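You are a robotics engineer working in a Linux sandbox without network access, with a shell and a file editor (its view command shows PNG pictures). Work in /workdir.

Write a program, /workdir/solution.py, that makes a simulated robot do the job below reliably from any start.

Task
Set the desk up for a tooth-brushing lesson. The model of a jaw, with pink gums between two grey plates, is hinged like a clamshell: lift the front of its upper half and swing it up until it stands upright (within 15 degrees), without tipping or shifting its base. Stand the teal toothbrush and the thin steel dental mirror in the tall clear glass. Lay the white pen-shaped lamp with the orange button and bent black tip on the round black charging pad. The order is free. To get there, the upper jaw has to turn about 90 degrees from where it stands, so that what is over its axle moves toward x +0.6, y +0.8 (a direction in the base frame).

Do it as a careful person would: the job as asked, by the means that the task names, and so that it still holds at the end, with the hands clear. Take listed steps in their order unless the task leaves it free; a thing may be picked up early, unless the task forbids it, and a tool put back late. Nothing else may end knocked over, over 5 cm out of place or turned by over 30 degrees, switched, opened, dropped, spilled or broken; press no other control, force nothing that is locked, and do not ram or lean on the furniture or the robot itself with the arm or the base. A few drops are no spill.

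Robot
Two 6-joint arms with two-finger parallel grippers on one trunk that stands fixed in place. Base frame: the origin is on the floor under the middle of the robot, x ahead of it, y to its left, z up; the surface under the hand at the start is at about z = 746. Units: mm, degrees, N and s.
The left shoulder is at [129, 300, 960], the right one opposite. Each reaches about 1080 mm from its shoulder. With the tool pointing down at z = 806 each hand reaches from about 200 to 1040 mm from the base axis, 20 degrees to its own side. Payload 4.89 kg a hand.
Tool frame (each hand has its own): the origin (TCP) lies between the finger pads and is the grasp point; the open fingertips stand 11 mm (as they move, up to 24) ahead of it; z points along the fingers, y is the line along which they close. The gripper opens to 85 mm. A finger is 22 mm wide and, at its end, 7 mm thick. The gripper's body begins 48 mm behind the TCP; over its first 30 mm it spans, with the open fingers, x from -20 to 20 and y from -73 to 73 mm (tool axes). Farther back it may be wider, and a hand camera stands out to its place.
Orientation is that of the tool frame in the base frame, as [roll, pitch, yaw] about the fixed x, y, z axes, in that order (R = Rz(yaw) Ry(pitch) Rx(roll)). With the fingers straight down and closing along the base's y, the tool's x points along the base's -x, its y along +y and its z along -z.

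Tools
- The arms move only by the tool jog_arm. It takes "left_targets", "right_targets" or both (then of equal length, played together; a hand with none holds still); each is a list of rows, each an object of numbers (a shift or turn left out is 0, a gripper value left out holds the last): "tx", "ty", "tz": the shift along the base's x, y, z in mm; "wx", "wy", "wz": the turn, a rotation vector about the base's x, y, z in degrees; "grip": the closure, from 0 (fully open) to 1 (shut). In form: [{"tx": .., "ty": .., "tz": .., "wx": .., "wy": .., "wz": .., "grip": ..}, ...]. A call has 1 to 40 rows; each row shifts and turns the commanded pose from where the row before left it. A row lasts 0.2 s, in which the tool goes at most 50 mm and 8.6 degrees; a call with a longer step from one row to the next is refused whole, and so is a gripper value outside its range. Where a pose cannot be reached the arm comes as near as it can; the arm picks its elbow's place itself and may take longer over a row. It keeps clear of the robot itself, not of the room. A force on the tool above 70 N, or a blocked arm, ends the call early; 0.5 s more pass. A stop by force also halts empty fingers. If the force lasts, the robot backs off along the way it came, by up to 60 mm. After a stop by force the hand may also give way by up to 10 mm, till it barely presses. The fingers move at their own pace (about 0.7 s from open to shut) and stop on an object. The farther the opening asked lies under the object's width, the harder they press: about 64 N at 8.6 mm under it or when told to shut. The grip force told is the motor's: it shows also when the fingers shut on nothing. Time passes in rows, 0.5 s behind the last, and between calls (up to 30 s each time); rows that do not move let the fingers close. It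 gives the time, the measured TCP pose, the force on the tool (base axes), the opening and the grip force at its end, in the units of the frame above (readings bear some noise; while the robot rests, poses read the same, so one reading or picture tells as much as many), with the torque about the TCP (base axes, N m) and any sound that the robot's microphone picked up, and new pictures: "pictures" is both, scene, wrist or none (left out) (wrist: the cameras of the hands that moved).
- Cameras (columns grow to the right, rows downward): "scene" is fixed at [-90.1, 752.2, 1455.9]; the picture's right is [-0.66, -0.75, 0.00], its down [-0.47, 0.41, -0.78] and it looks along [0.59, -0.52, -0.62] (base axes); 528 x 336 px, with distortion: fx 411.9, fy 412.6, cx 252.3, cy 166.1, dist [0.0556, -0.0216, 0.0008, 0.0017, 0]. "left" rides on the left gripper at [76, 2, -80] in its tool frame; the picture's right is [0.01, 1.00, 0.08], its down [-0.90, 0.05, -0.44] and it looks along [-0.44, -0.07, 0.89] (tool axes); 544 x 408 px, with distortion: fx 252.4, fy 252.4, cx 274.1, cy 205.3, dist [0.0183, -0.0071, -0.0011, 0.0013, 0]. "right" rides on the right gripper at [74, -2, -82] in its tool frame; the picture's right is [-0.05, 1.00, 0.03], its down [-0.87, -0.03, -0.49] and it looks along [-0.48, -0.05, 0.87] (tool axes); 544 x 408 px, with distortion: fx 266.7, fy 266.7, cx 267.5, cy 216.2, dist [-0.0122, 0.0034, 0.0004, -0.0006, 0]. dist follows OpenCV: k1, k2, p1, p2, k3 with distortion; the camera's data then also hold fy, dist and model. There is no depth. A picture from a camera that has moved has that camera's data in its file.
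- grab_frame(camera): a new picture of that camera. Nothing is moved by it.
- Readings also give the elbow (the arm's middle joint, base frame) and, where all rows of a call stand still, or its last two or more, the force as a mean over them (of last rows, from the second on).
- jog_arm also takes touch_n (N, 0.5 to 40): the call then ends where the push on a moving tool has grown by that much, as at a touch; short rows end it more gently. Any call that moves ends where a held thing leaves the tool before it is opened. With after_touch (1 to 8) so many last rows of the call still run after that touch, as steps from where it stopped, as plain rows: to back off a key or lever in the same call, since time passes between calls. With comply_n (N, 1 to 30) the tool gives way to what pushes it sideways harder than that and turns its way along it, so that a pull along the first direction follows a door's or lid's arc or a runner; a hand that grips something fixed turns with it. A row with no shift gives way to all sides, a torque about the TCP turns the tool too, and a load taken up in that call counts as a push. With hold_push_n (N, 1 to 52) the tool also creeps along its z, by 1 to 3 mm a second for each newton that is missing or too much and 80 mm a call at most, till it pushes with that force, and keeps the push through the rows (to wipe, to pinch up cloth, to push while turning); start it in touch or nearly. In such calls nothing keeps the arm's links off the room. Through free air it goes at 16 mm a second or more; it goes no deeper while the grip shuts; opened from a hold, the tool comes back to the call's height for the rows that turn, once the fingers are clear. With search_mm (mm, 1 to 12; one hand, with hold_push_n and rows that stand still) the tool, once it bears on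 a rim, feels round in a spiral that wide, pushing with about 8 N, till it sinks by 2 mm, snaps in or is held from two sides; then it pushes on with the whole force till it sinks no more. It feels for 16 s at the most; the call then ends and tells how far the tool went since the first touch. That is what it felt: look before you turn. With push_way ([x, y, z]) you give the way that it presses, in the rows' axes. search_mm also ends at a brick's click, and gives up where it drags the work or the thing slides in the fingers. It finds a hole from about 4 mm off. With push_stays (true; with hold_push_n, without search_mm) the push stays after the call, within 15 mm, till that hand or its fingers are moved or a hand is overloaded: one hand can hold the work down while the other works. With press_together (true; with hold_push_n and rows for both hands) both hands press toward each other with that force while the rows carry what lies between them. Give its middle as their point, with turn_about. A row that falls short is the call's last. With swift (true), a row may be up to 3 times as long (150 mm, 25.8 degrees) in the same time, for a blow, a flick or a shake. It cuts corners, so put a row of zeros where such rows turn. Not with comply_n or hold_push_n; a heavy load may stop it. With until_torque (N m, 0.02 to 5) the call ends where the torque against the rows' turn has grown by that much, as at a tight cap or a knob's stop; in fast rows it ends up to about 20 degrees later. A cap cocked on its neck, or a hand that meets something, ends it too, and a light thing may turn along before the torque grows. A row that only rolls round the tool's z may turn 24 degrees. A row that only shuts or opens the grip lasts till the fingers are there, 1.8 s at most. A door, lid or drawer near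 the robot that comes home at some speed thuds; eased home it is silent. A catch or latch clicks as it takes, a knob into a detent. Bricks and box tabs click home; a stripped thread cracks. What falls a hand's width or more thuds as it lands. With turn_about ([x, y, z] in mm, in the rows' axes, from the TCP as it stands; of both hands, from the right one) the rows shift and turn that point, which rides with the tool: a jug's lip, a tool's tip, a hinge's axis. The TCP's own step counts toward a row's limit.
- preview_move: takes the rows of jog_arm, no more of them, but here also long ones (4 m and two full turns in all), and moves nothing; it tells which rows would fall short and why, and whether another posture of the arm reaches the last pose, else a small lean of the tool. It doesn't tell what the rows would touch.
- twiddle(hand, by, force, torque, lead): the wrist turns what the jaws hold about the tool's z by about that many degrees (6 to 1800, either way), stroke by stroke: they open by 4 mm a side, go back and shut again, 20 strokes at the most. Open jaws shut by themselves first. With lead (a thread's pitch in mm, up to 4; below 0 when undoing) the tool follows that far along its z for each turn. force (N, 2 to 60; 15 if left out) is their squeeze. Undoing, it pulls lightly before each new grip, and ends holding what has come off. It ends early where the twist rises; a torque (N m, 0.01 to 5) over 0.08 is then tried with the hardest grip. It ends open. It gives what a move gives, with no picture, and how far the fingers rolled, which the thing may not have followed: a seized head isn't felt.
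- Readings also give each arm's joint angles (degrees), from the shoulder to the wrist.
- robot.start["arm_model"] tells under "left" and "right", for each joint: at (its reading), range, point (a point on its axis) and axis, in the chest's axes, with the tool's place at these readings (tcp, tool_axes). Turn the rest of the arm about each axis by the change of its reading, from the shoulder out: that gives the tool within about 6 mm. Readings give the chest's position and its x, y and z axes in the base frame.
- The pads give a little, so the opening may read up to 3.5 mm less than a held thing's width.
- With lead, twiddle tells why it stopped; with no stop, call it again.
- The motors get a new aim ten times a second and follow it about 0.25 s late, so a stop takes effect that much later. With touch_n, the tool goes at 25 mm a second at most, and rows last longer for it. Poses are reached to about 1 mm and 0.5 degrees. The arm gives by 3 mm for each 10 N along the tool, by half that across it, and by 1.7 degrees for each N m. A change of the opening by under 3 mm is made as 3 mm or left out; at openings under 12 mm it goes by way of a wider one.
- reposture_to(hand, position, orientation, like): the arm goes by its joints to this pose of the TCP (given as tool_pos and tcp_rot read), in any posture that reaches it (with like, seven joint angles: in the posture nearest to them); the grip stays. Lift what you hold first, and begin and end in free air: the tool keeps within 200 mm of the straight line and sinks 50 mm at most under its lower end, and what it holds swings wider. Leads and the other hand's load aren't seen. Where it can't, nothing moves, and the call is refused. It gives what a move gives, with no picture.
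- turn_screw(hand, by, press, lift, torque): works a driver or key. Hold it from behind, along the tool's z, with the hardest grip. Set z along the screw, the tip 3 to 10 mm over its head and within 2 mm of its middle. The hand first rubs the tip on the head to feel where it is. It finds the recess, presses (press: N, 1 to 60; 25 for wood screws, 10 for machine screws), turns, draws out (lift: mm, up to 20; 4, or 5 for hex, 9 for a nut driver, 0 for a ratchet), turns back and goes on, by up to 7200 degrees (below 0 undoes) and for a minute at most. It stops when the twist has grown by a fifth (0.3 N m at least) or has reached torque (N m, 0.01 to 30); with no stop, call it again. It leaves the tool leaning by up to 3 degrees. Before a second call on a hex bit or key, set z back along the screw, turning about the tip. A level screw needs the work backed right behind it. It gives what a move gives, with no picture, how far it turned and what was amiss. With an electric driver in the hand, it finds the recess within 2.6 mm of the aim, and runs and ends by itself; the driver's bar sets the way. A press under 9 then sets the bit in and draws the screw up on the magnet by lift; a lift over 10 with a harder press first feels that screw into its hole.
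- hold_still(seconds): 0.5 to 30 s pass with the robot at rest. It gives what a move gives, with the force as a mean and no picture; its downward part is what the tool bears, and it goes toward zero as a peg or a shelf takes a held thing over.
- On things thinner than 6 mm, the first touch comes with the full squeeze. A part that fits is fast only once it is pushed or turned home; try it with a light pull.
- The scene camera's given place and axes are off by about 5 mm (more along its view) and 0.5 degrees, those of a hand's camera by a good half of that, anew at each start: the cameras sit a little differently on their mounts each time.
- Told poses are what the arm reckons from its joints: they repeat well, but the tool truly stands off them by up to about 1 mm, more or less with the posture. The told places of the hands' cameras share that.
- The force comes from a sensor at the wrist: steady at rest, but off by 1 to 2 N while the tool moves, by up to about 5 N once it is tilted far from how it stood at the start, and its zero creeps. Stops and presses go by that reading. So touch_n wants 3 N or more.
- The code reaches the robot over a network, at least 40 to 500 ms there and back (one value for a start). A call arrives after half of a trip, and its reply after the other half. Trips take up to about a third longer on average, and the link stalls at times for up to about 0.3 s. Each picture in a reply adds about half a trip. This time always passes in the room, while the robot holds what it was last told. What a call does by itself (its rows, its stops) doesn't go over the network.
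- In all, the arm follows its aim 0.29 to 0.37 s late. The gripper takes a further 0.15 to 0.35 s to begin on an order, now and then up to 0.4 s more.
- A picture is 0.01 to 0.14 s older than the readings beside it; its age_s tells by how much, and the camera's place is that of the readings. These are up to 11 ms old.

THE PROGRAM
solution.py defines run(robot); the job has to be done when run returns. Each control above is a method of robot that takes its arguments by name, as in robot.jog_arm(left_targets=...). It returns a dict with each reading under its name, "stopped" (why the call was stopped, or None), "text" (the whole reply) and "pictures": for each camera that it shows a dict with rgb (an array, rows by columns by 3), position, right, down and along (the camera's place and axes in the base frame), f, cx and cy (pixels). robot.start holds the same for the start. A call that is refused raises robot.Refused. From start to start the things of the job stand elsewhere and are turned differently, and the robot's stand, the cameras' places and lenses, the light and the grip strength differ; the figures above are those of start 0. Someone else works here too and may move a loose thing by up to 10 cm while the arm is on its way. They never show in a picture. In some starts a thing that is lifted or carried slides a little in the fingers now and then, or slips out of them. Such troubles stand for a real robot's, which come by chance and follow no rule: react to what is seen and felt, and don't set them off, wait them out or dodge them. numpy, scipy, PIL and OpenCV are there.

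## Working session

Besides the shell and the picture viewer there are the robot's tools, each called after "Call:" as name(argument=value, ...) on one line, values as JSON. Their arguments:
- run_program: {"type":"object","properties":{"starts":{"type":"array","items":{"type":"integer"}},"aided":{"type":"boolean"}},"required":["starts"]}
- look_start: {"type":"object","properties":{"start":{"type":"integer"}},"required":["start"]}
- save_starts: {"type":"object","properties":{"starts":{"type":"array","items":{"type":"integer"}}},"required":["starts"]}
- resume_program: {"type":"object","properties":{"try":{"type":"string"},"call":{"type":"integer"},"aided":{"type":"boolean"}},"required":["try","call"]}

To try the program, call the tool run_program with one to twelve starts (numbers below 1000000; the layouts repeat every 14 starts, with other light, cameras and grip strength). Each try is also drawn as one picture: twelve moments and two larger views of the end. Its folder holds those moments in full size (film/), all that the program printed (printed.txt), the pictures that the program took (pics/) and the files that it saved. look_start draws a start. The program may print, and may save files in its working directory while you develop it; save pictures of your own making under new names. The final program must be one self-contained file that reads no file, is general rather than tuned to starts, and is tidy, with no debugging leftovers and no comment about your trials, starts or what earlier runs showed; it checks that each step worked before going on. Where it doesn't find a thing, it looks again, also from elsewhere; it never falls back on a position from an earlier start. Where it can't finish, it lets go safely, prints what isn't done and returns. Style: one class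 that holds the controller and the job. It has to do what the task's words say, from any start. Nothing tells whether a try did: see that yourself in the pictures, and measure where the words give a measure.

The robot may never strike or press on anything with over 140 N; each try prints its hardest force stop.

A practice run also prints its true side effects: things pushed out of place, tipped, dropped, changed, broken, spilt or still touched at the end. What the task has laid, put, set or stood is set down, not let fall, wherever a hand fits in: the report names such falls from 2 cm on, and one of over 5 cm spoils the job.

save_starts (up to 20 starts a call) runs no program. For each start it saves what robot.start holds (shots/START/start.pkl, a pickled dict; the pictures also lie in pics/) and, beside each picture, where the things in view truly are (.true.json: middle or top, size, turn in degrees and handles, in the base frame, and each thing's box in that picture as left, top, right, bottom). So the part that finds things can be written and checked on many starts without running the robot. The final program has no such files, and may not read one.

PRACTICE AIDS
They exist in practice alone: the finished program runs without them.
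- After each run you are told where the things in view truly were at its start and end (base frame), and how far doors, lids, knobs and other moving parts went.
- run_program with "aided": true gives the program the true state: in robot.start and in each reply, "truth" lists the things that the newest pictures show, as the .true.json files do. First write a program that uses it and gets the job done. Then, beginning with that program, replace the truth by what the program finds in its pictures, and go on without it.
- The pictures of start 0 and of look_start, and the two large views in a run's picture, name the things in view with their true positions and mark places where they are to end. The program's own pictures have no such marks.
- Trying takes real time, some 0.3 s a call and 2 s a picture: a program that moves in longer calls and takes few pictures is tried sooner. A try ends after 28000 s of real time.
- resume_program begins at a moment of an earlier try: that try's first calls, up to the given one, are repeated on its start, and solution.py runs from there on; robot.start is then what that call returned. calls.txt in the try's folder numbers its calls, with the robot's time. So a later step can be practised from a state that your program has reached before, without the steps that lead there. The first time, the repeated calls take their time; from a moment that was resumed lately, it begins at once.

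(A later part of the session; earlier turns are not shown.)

View /workdir/dev/m_scene.png

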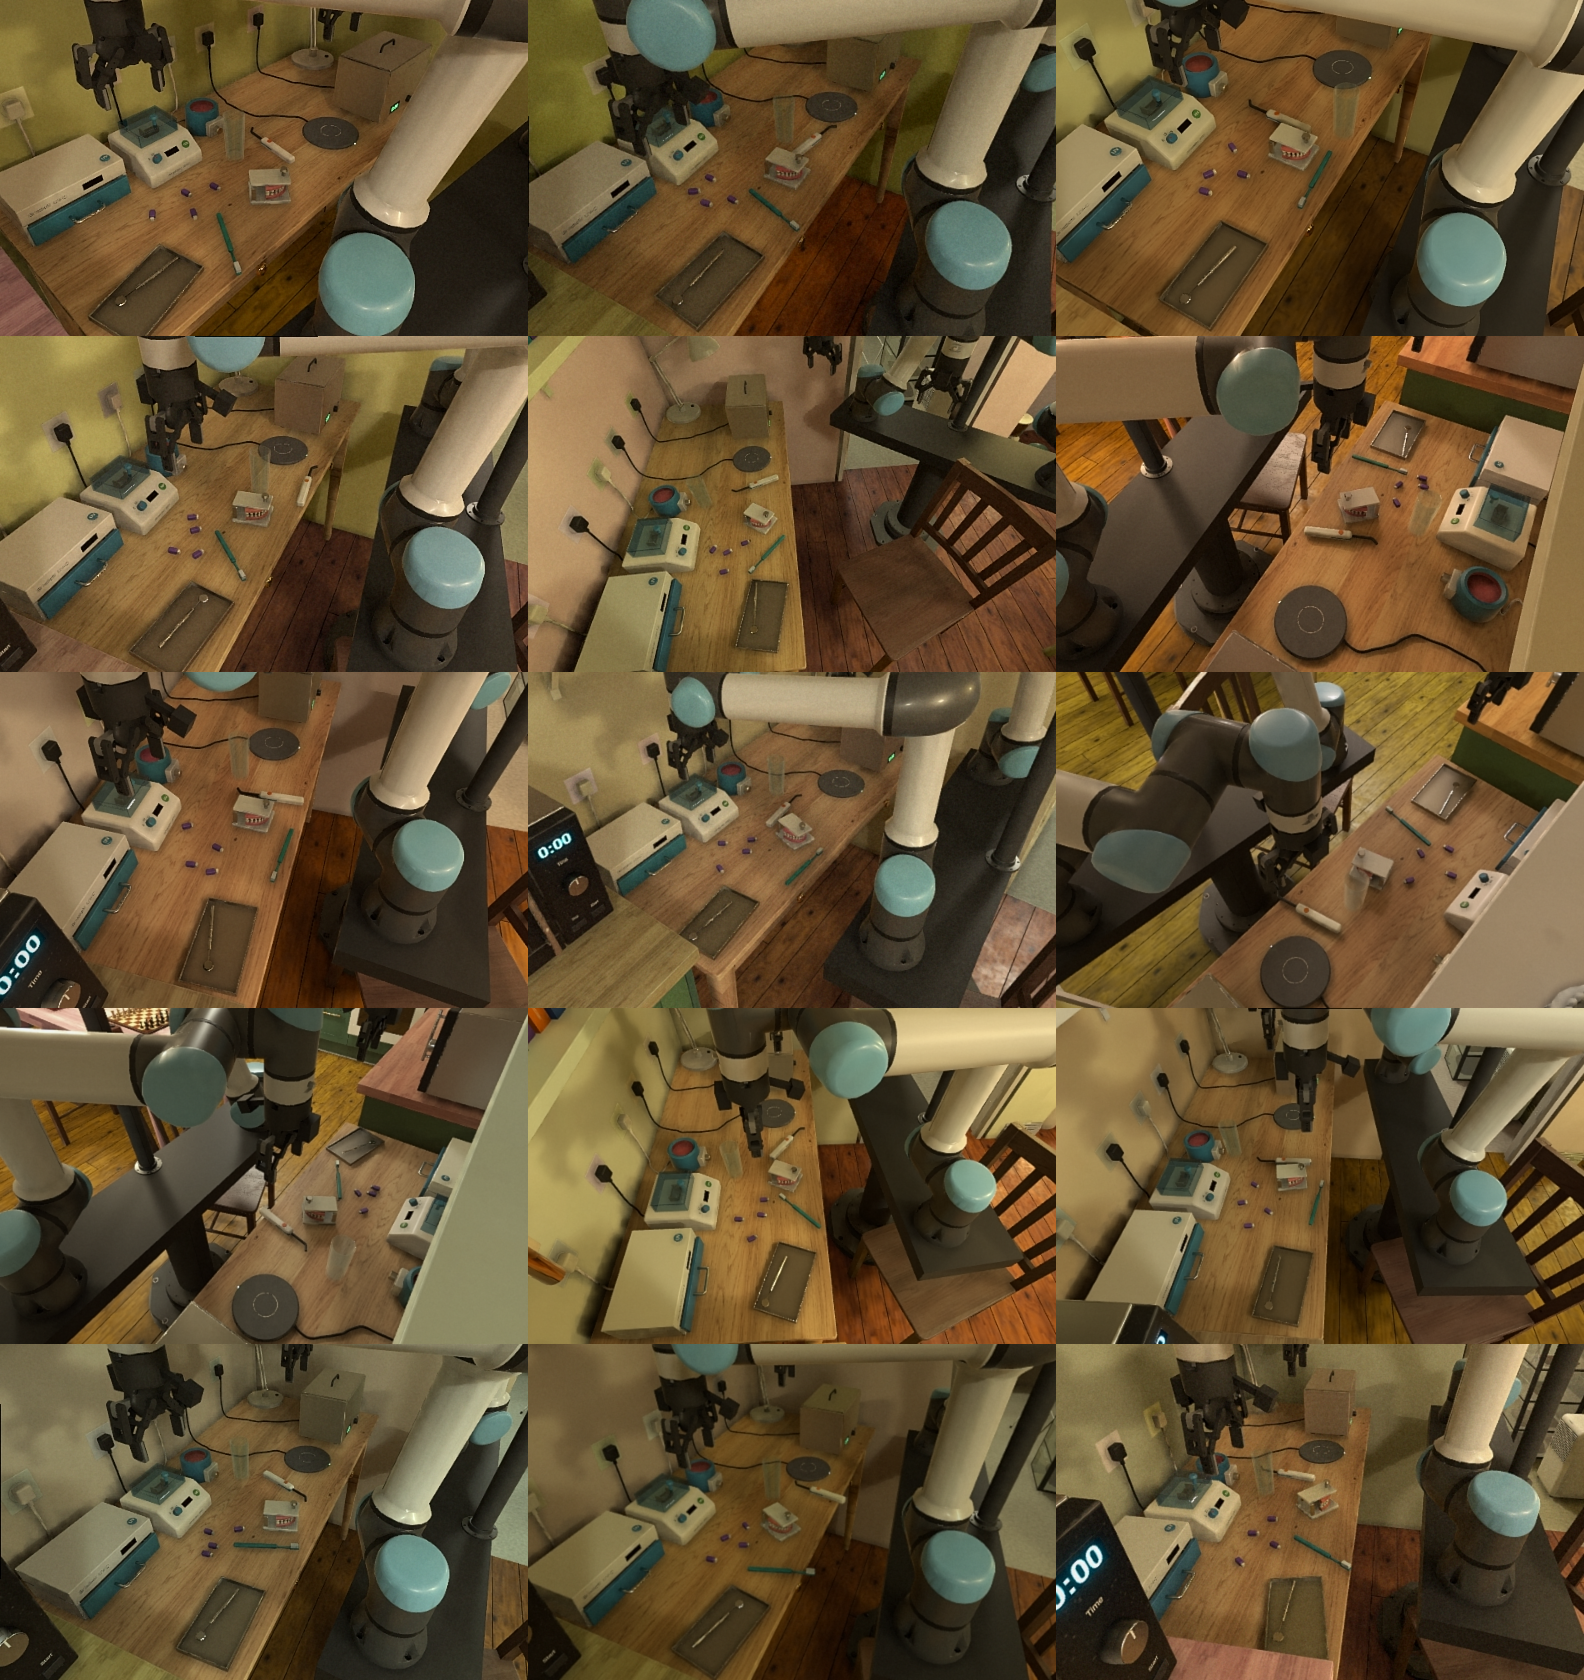

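View /workdir/dev/m_left.png

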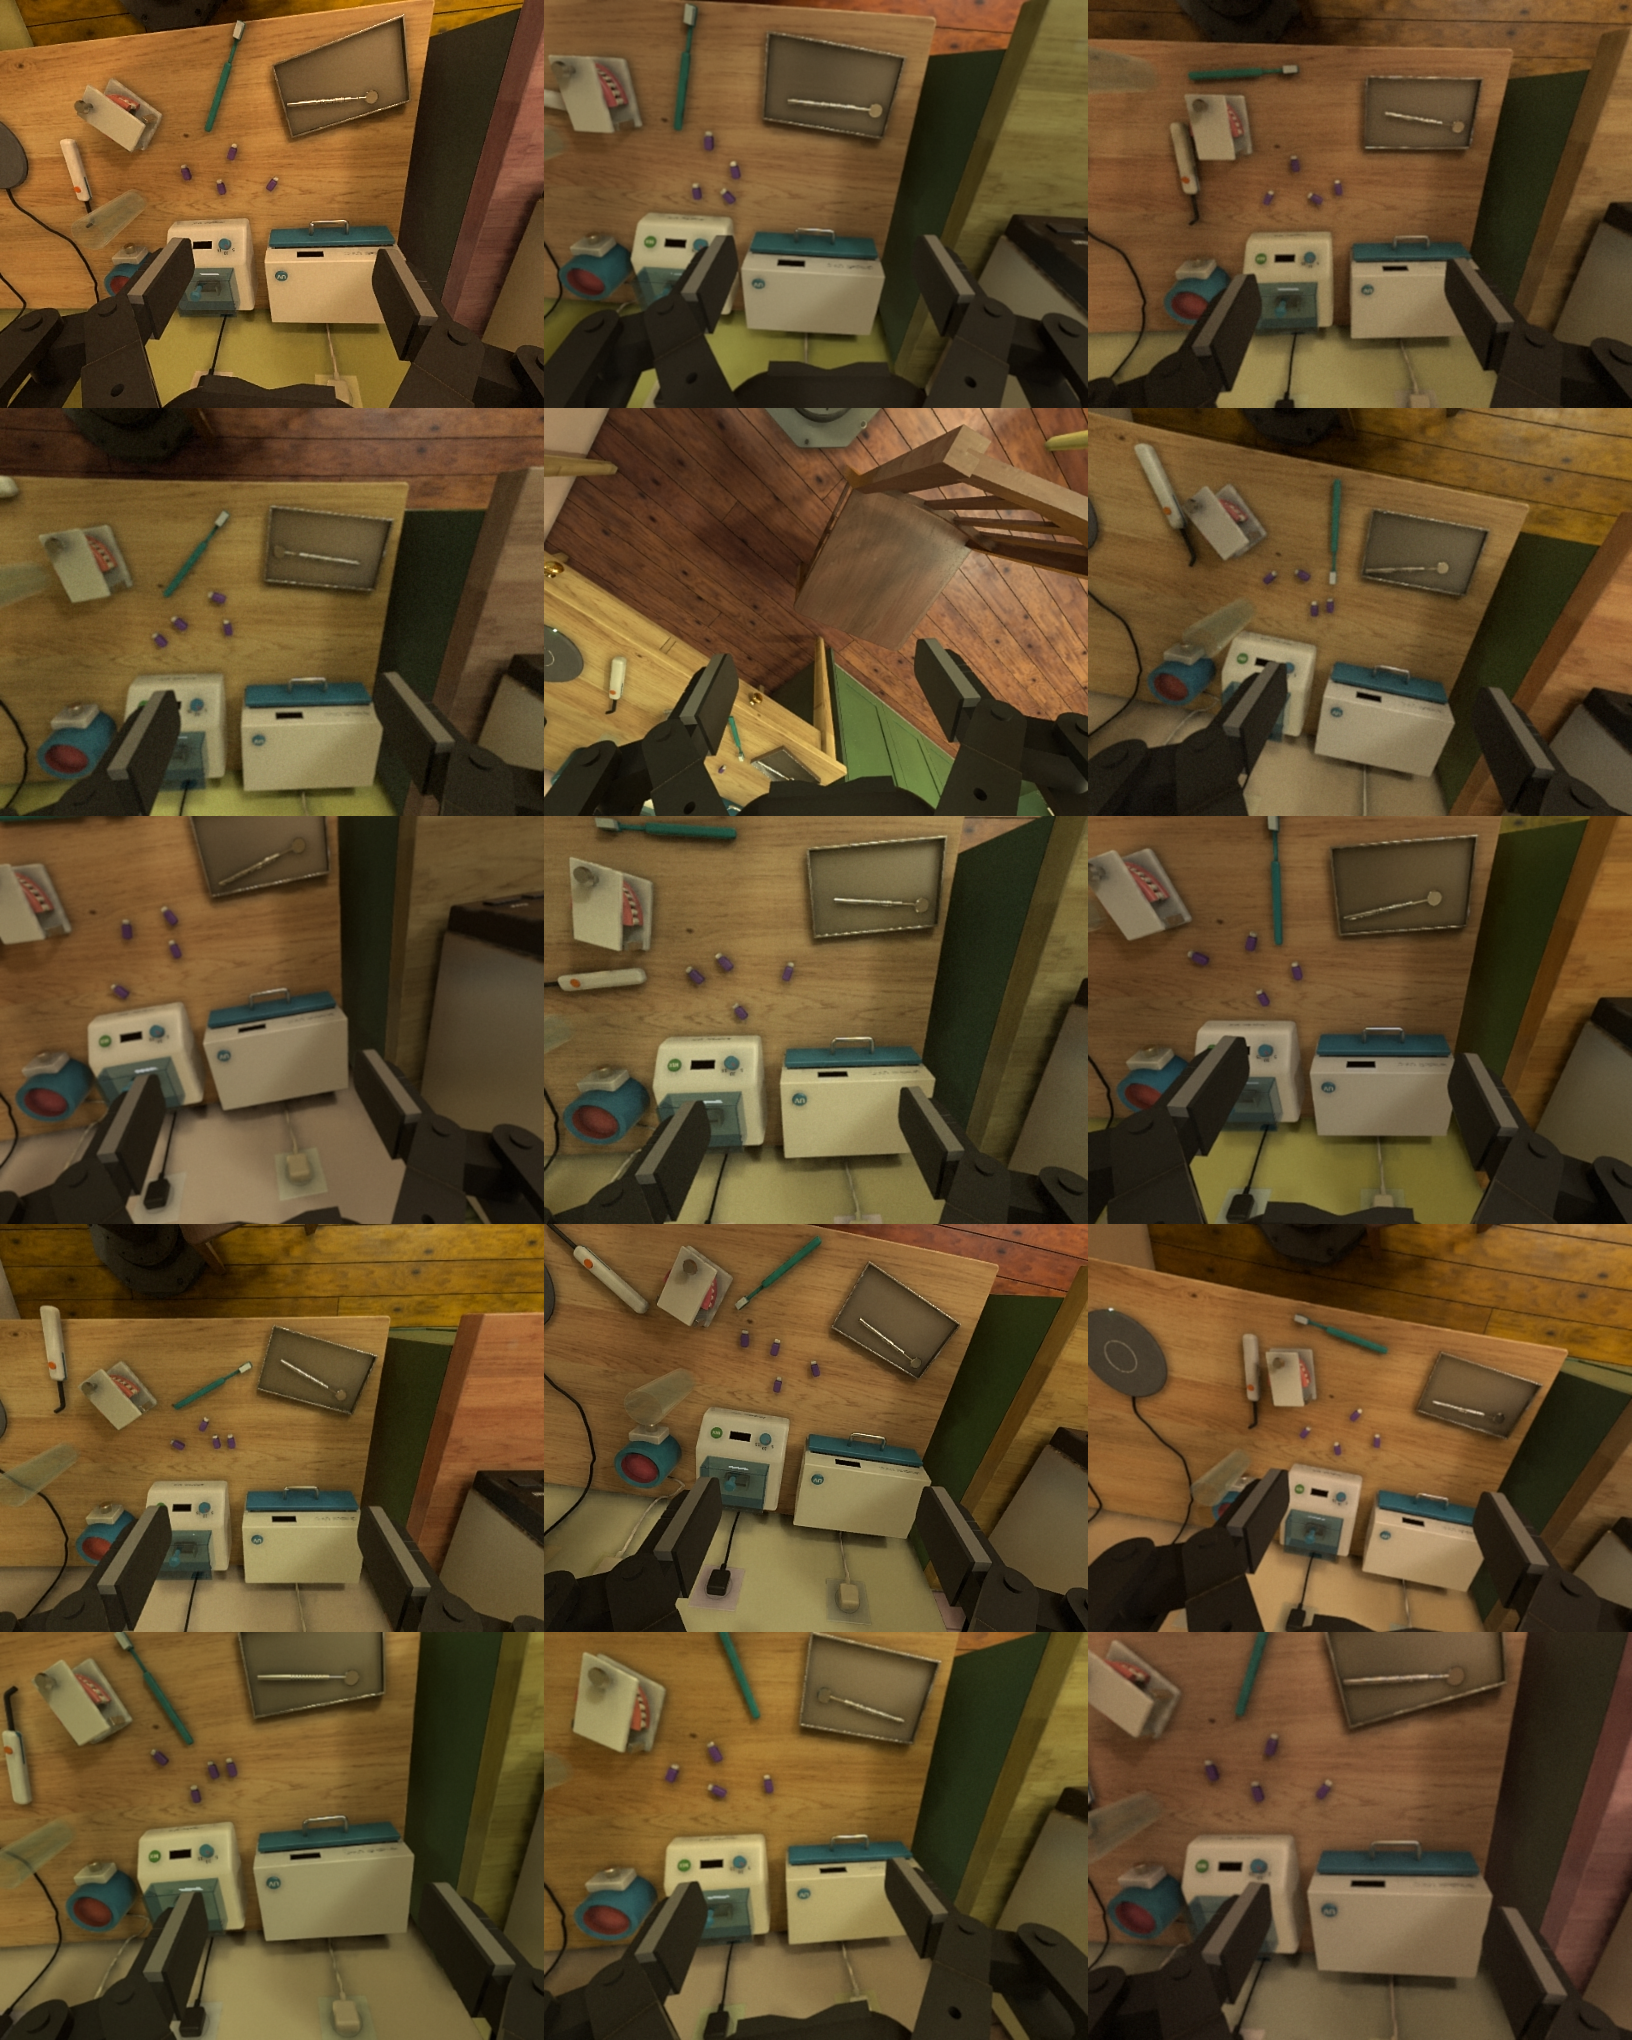

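View /workdir/dev/m_right.png

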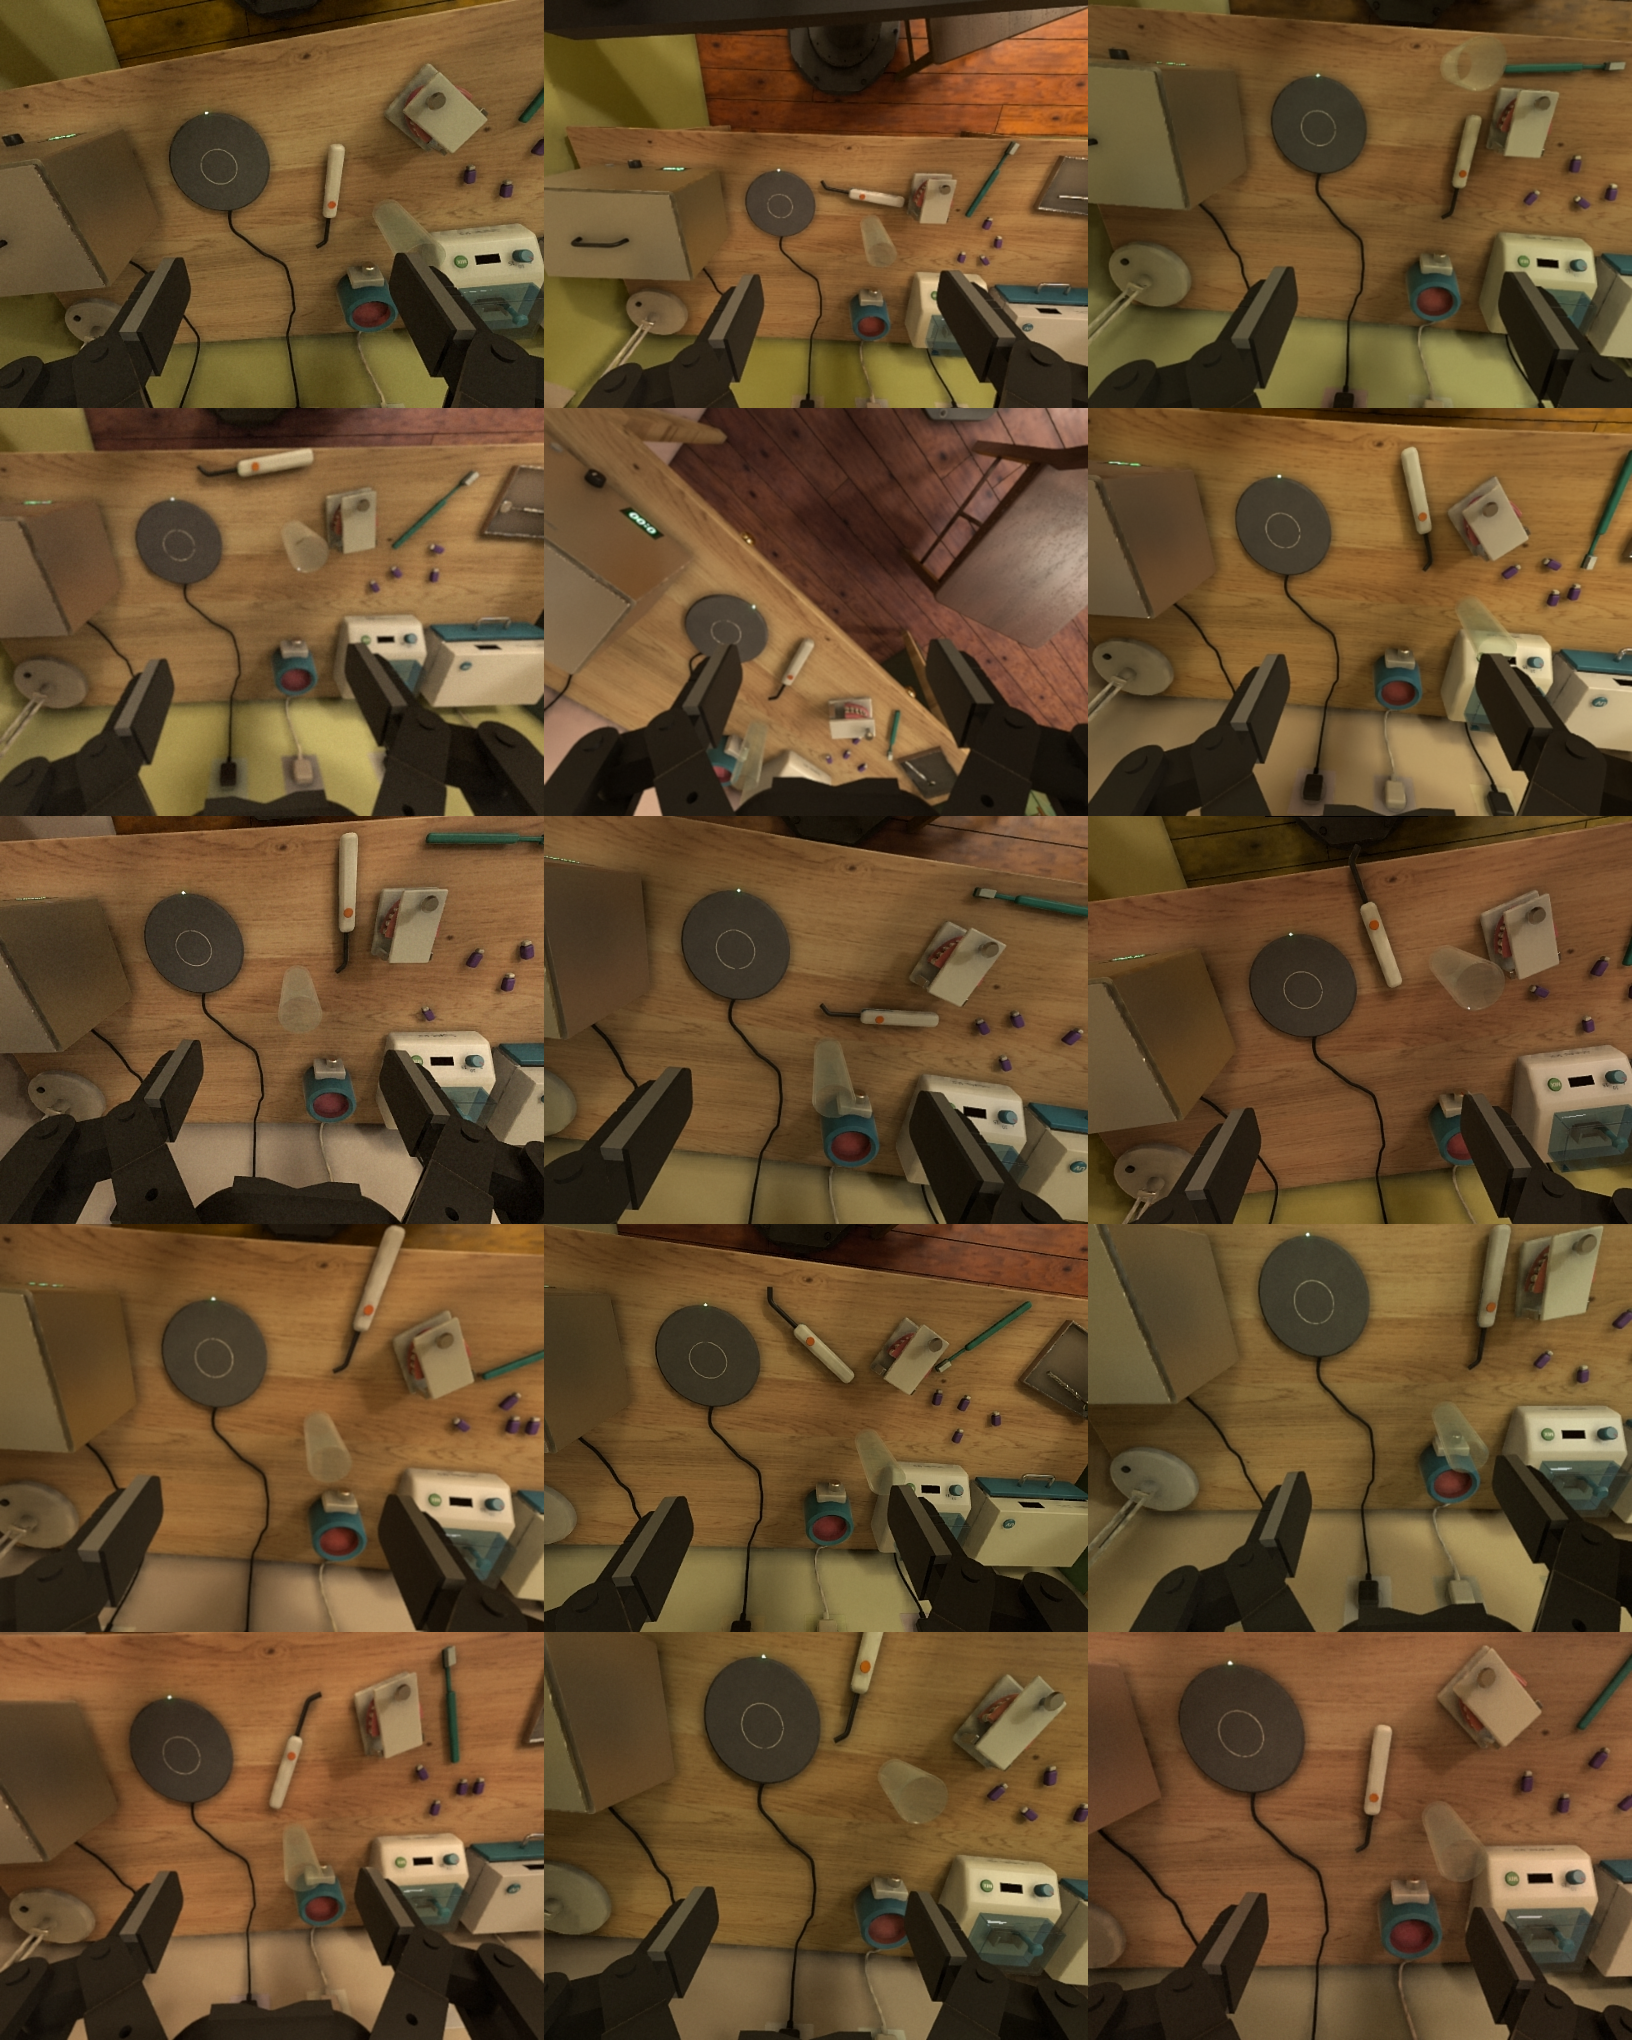

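```bash
cd /workdir; cat > dev/base.py <<'E'
import numpy as np, pickle, os, time
from scipy.spatial.transform import Rotation as Rot
EZ=np.array([0,0,1.])
def unit(v): v=np.asarray(v,float); return v/np.linalg.norm(v)
def frame(z,x):
    z=unit(z); x=unit(np.asarray(x,float)-z*np.dot(x,z)); return np.column_stack([x,np.cross(z,x),z])
class B:
    def __init__(s,robot):
        s.r=robot; s.last=robot.start; s.log=[]
        s.mount={}
        for h in ('left','right'):
            p,R=s.pose(h); c=robot.start['pictures'][h]
            s.mount[h]=(R.T@(c['position']-p),R.T@np.column_stack([c['right'],c['down'],c['along']]))
        s.T={}
        s.upd(robot.start)
    def upd(s,r):
        for t in r.get('truth',[]) if isinstance(r.get('truth',[]),list) else r['truth'].get('things',[]):
            s.T[t['name']+('_top' if 'top' in t else '')]=t
    def pose(s,h): return np.array(s.last[h+'_tool_pos']),Rot.from_euler('xyz',s.last[h+'_tcp_rot'],degrees=True).as_matrix()
    def go(s,h,p,R=None,grip=None,step=45,**k):
        p0,R0=s.pose(h); R=R0 if R is None else R
        d=np.asarray(p,float)-p0; w=Rot.from_matrix(R@R0.T).as_rotvec(degrees=True)
        n=int(max(np.ceil(np.linalg.norm(d)/step),np.ceil(np.linalg.norm(w)/8),1))
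        row=dict(zip(['tx','ty','tz','wx','wy','wz'],map(float,np.r_[d,w]/n)))
        if grip is not None: row['grip']=grip
        s.last=s.r.jog_arm(**{h+'_targets':[row]*n},**k); s.upd(s.last)
        e=s.pose(h)[0]-p
        if s.last['stopped'] or np.linalg.norm(e)>2: print('go',h,np.round(p),s.last['stopped'],np.round(e,1))
        return s.last
    def look(s,h,target,az,el,dist,xhint=(-1,0,0),tag='',grip=None):
        d=-np.array([np.cos(np.radians(az))*np.cos(np.radians(el)),np.sin(np.radians(az))*np.cos(np.radians(el)),np.sin(np.radians(el))])
        cp,cR=s.mount[h]
        ray=cR@unit([0,-0.25,1])
        R=frame(d,xhint)@frame(ray,[1,0,0]).T
        p=np.asarray(target)-d*dist-R@cp
        s.go(h,p,R,grip=grip); return s.snap(h,tag)
    def snap(s,h,tag=''):
        r=s.r.grab_frame(camera=h); s.upd(r)
        s.log.append(dict(tag=tag,cam=h,pic=r['pictures'][h],T=dict(s.T),read={k:v for k,v in s.last.items() if k not in('pictures','truth')}))
        return r
    def save(s,name): pickle.dump(s.log,open(name,'wb'))
E
cat dev/base.py > solution.py; cat >> solution.py <<'E'
def run(robot):
    print(os.getcwd(), os.listdir('.'), os.path.exists('/workdir/dev'), [a for a in dir(robot) if not a.startswith('_')])
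    print(type(robot.start['truth']))
    b=B(robot); T=b.T
    h='left'
    j=np.array(T['upper jaw']['centre'])
    m=np.array(T['mouth mirror']['centre']); t=np.array(T['toothbrush']['centre']); g=np.array(T['tall glass']['centre']); l=np.array(T['curing light']['centre'])
    r=b.look(h,m,180,80,150,tag='mirror'); print(r.keys()); print(r['text'][:1500]); print(b.last['text'][:1500])
    b.look(h,m,180,50,150,tag='mirror')
    b.look(h,t,180,80,160,xhint=(-.4,-.9,0),tag='brush')
    b.look(h,t,66,45,160,xhint=(-.4,-.9,0),tag='brush')
    b.go(h,[450,350,1000],frame(-EZ,(-1,0,0)))
    b.look(h,j,180,88,190,tag='jaw')
    b.look(h,j,143,35,170,xhint=(0,0,1),tag='jaw')
    b.look(h,j,143,20,170,xhint=(0,0,1),tag='jaw')
    b.look(h,j,100,30,170,xhint=(0,0,1),tag='jaw')
    b.look(h,j,60,30,170,xhint=(0,0,1),tag='jaw')
    b.look(h,g,100,25,220,xhint=(0,0,1),tag='glass')
    b.look(h,g,150,50,240,xhint=(0,0,1),tag='glass')
    b.look(h,g,180,88,240,tag='glass')
    b.go(h,[450,450,1100],frame(-EZ,(-1,0,0)))
    h='right'
    b.look(h,j,233,35,170,xhint=(0,0,1),tag='jaw')
    b.look(h,j,233,22,170,xhint=(0,0,1),tag='jaw')
    b.go(h,[500,-50,1000],frame(-EZ,(-1,0,0)))
    b.look(h,l,270,70,170,xhint=(0,-1,0),tag='lamp')
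    b.look(h,l,270,30,170,xhint=(0,0,1),tag='lamp')
    b.go(h,[500,-50,1100],frame((0,1,-1),(0,0,1)))
    b.look(h,[450,450,1200],270,0,450,xhint=(0,0,1),tag='hand')
    b.go('left',[450,450,1100],frame(-EZ,(0,1,0)),grip=0.9)
    b.look(h,[450,450,1150],270,0,250,xhint=(0,0,1),tag='hand')
    b.go('left',[450,450,1100],frame(-EZ,(-1,0,0)),grip=0.9)
    b.snap(h,'hand')
    b.go(h,[500,0,1200],frame((1,1,0.3),(0,0,1))); b.snap(h,'room')
    b.go(h,[550,-100,1200],frame((1,0,0.3),(0,0,1))); b.snap(h,'room')
    b.save('explore0.pkl')
E
```

```text
(no output)
```

Call:
run_program(starts=[0], aided=true)

```text
start 0: the program ran to its end; ended at 83 s after 47 calls; force stops 0; side effects: ultrasonic bath lid was pushed out of place; picture: runs/002_start0/film.png
truly, at the start (base frame, mm): upper jaw middle [460.0, 198.0, 793.0], turned to -0.0 degrees (shut 0.0, open 95.0); toothbrush middle [406.0, 385.0, 753.0], turned 156.0 degrees; tall glass middle [639.0, 174.0, 816.0], turned 39.0 degrees; mouth mirror middle [433.0, 570.0, 753.0], turned 96.0 degrees; curing light middle [611.0, 65.0, 757.0], turned -3.0 degrees; charging pad top [539.0, -119.0, 757.0], turned -84.0 degrees; curing light button middle [610.0, 69.0, 769.0], slid to -0.0 (shut 0.0, open 2.0); charging pad middle [539.0, -119.0, 751.0], turned -84.0 degrees; sterilising start button middle [730.0, 497.0, 853.0], slid to -0.0 (shut 0.0, open 2.0); cement capsule middle [585.0, 471.0, 753.0], turned 147.0 degrees; instrument tray middle [406.0, 581.0, 753.0], turned -162.0 degrees; cement capsule middle [524.0, 394.0, 753.0], turned 159.0 degrees; mixing time dial middle [693.0, 383.0, 815.0], turned to -50.0 degrees (shut -50.0, open 50.0); jaw model middle [466.0, 205.0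, 771.0], turned -37.0 degrees; bath lid middle [568.0, -388.0, 941.0], turned -84.0 degrees; cement capsule middle [597.0, 366.0, 753.0], turned -168.0 degrees
truly, at the end (base frame, mm): upper jaw middle [475.0, 228.0, 836.0], turned to 59.8 degrees (shut 0.0, open 95.0); toothbrush middle [406.0, 385.0, 753.0], turned 156.0 degrees; tall glass middle [639.0, 174.0, 816.0], turned 39.0 degrees; mouth mirror middle [435.0, 570.0, 753.0], turned 95.0 degrees; curing light middle [611.0, 65.0, 757.0], turned -3.0 degrees; charging pad top [539.0, -119.0, 757.0], turned -84.0 degrees; cement capsule middle [524.0, 394.0, 753.0], turned 159.0 degrees; cement capsule middle [585.0, 471.0, 753.0], turned 147.0 degrees; sterilising start button middle [730.0, 497.0, 853.0], slid to -0.0 (shut 0.0, open 2.0); instrument tray middle [409.0, 582.0, 753.0], turned -162.0 degrees; mixing time dial middle [693.0, 383.0, 815.0], turned to -50.0 degrees (shut -50.0, open 50.0); cement capsule middle [597.0, 366.0, 753.0], turned -168.0 degrees; cement capsule middle [569.0, 297.0, 753.0], turned -168.0 degrees; microwave start button middle [488.0, 830.0, 955.0], slid to -0.0 (shut 0.0, open 2.0); jaw model middle [462.0, 215.0, 771.0], turned -44.0 degrees; mixer start button middle [706.0, 289.0, 810.0], slid to -0.0 (shut 0.0, open 2.0)
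truly, parts that move: upper jaw turns from 0 (shut) to 95 (open) degrees: -0 at the start, -0 to 76.3 on the way, 59.8 at the end; curing light button slides from 0 (shut) to 2 (open) mm: -0 at the start, -0 to -0 on the way, -0 at the end; sterilising start button slides from 0 (shut) to 2 (open) mm: -0 at the start, -0 to -0 on the way, -0 at the end; mixing time dial turns from -50 (shut) to 50 (open) degrees: -50 at the start, -50 to -50 on the way, -50 at the end; sterilising box drawer slides from 0 (shut) to 125 (open) mm: 0 at the start, 0 to 0 on the way, 0 at the end; left study desk drawer slides from 0 (shut) to 425 (open) mm: 0 at the start, 0 to 0 on the way, 0 at the end; mixer start button slides from 0 (shut) to 2 (open) mm: -0 at the start, -0 to -0 on the way, -0 at the end; capsule mixer hood turns from 0 (shut) to 85 (open) degrees: -0 at the start, -0 to -0 on the way, -0 at the end
/workdir/runs/002_start0 ['.link', 'solution.py', 'printed.txt', 'pics'] True ['Refused', 'start']
<class 'list'>
dict_keys(['stopped', 'text', 'taken', 'truth', 'pictures'])
taken
time: 2.5
left_tool_pos: [478.6, 572.6, 818.2]
left_tcp_rot: [175.9, -2.2, -179.9]
left_contact_force: [0.2, -0.2, 0.1]
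left_moment: [0.04, 0.03, 0.02]
left_grip_width: 85.1
left_gripper_force: 0.0
left_joint angles: [-34.9, 13.0, 0.0, 130.6, 144.2, 94.6, -35.0]
left_elbow: [141.9, 468.9, 1374.0]
right_tool_pos: [474.2, -15.5, 1107.0]
right_tcp_rot: [-180.0, 0.1, 179.9]
right_contact_force: [-0.6, -0.3, 0.2]
right_moment: [0.05, -0.1, 0.01]
right_grip_width: 85.1
right_gripper_force: 0.0
right_joint angles: [30.9, 9.7, 0.0, 84.6, 94.5, 90.0, 31.0]
right_elbow: [118.0, -377.1, 1379.1]
left joints allow a turn about the tool's z of: [140.0, -210.0]
chest position: [0.1, 0.2, 959.9]
chest axes: [[1.0, 0.0, -0.0001], [0.0, 1.0, -0.0001], [0.0001, 0.0001, 1.0]]
go left [438. 466. 760.] None [-1.1  0.2  2.3]
go left [ 450  350 1000] None [-0.2  0.5 -2.5]
go left [382. 253. 791.] None [ 35.6 -14.3  26.6]
go left [385. 250. 766.] None [ 32.6 -12.   51. ]
go right [412. 125. 774.] stopped in row 2 (right hand): the arm was blocked; the commanded pose is now the measured one [-1.3 -2.1 19.5]
go right [617. -24. 750.] stopped in row 12 (right hand): the arm was blocked; the commanded pose is now the measured one [-7.7 66.1 57. ]
go right [ 500  -50 1100] None [  61.    51.9 -163.5]
go right [ 456.   97. 1149.] stopped in row 9 (right hand): the arm was blocked (forearm on something outside); the commanded pose is now the measured one [ 33.4 -28.7 -59.3]
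go right [ 550 -100 1200] None [-40.3  82.2   0.3]
```

```bash
cd /workdir; ls runs/002_start0 runs/002_start0/pics | head -30; cat > dev/mont.py <<'E'
import numpy as np, cv2
from PIL import Image
def mont(ims,name,cols=3,scale=1,labels=None):
    ims=[cv2.resize(np.ascontiguousarray(i),None,fx=scale,fy=scale,interpolation=cv2.INTER_CUBIC if scale>1 else cv2.INTER_AREA) for i in ims]
    ims=[np.dstack([i]*3) if i.ndim==2 else i for i in ims]
    H=max(i.shape[0] for i in ims);W=max(i.shape[1] for i in ims)
    M=np.zeros((H*((len(ims)+cols-1)//cols),W*cols,3),np.uint8)
    for k,i in enumerate(ims):
        M[k//cols*H:k//cols*H+i.shape[0],k%cols*W:k%cols*W+i.shape[1]]=i
        cv2.putText(M,str(k) if labels is None else str(labels[k]),(k%cols*W+3,k//cols*H+14),0,0.45,(255,255,0),1)
    Image.fromarray(M).save(name)
E
cd dev; python3 -c "
import pickle
from mont import mont
L=pickle.load(open('../runs/002_start0/explore0.pkl','rb'))
mont([l['pic']['rgb'] for l in L[:12]],'a.png'); mont([l['pic']['rgb'] for l in L[12:]],'b.png')
"
```

```text
runs/002_start0:
calls.txt
explore0.pkl
film
film.png
pics
printed.txt
solution.py

runs/002_start0/pics:
000_left.json
000_left.png
000_right.json
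000_right.png
000_scene.json
000_scene.png
002_left.json
002_left.png
004_left.json
004_left.png
007_left.json
007_left.png
010_left.json
010_left.png
014_left.json
014_left.png
016_left.json
016_left.png
019_left.json
019_left.png
```

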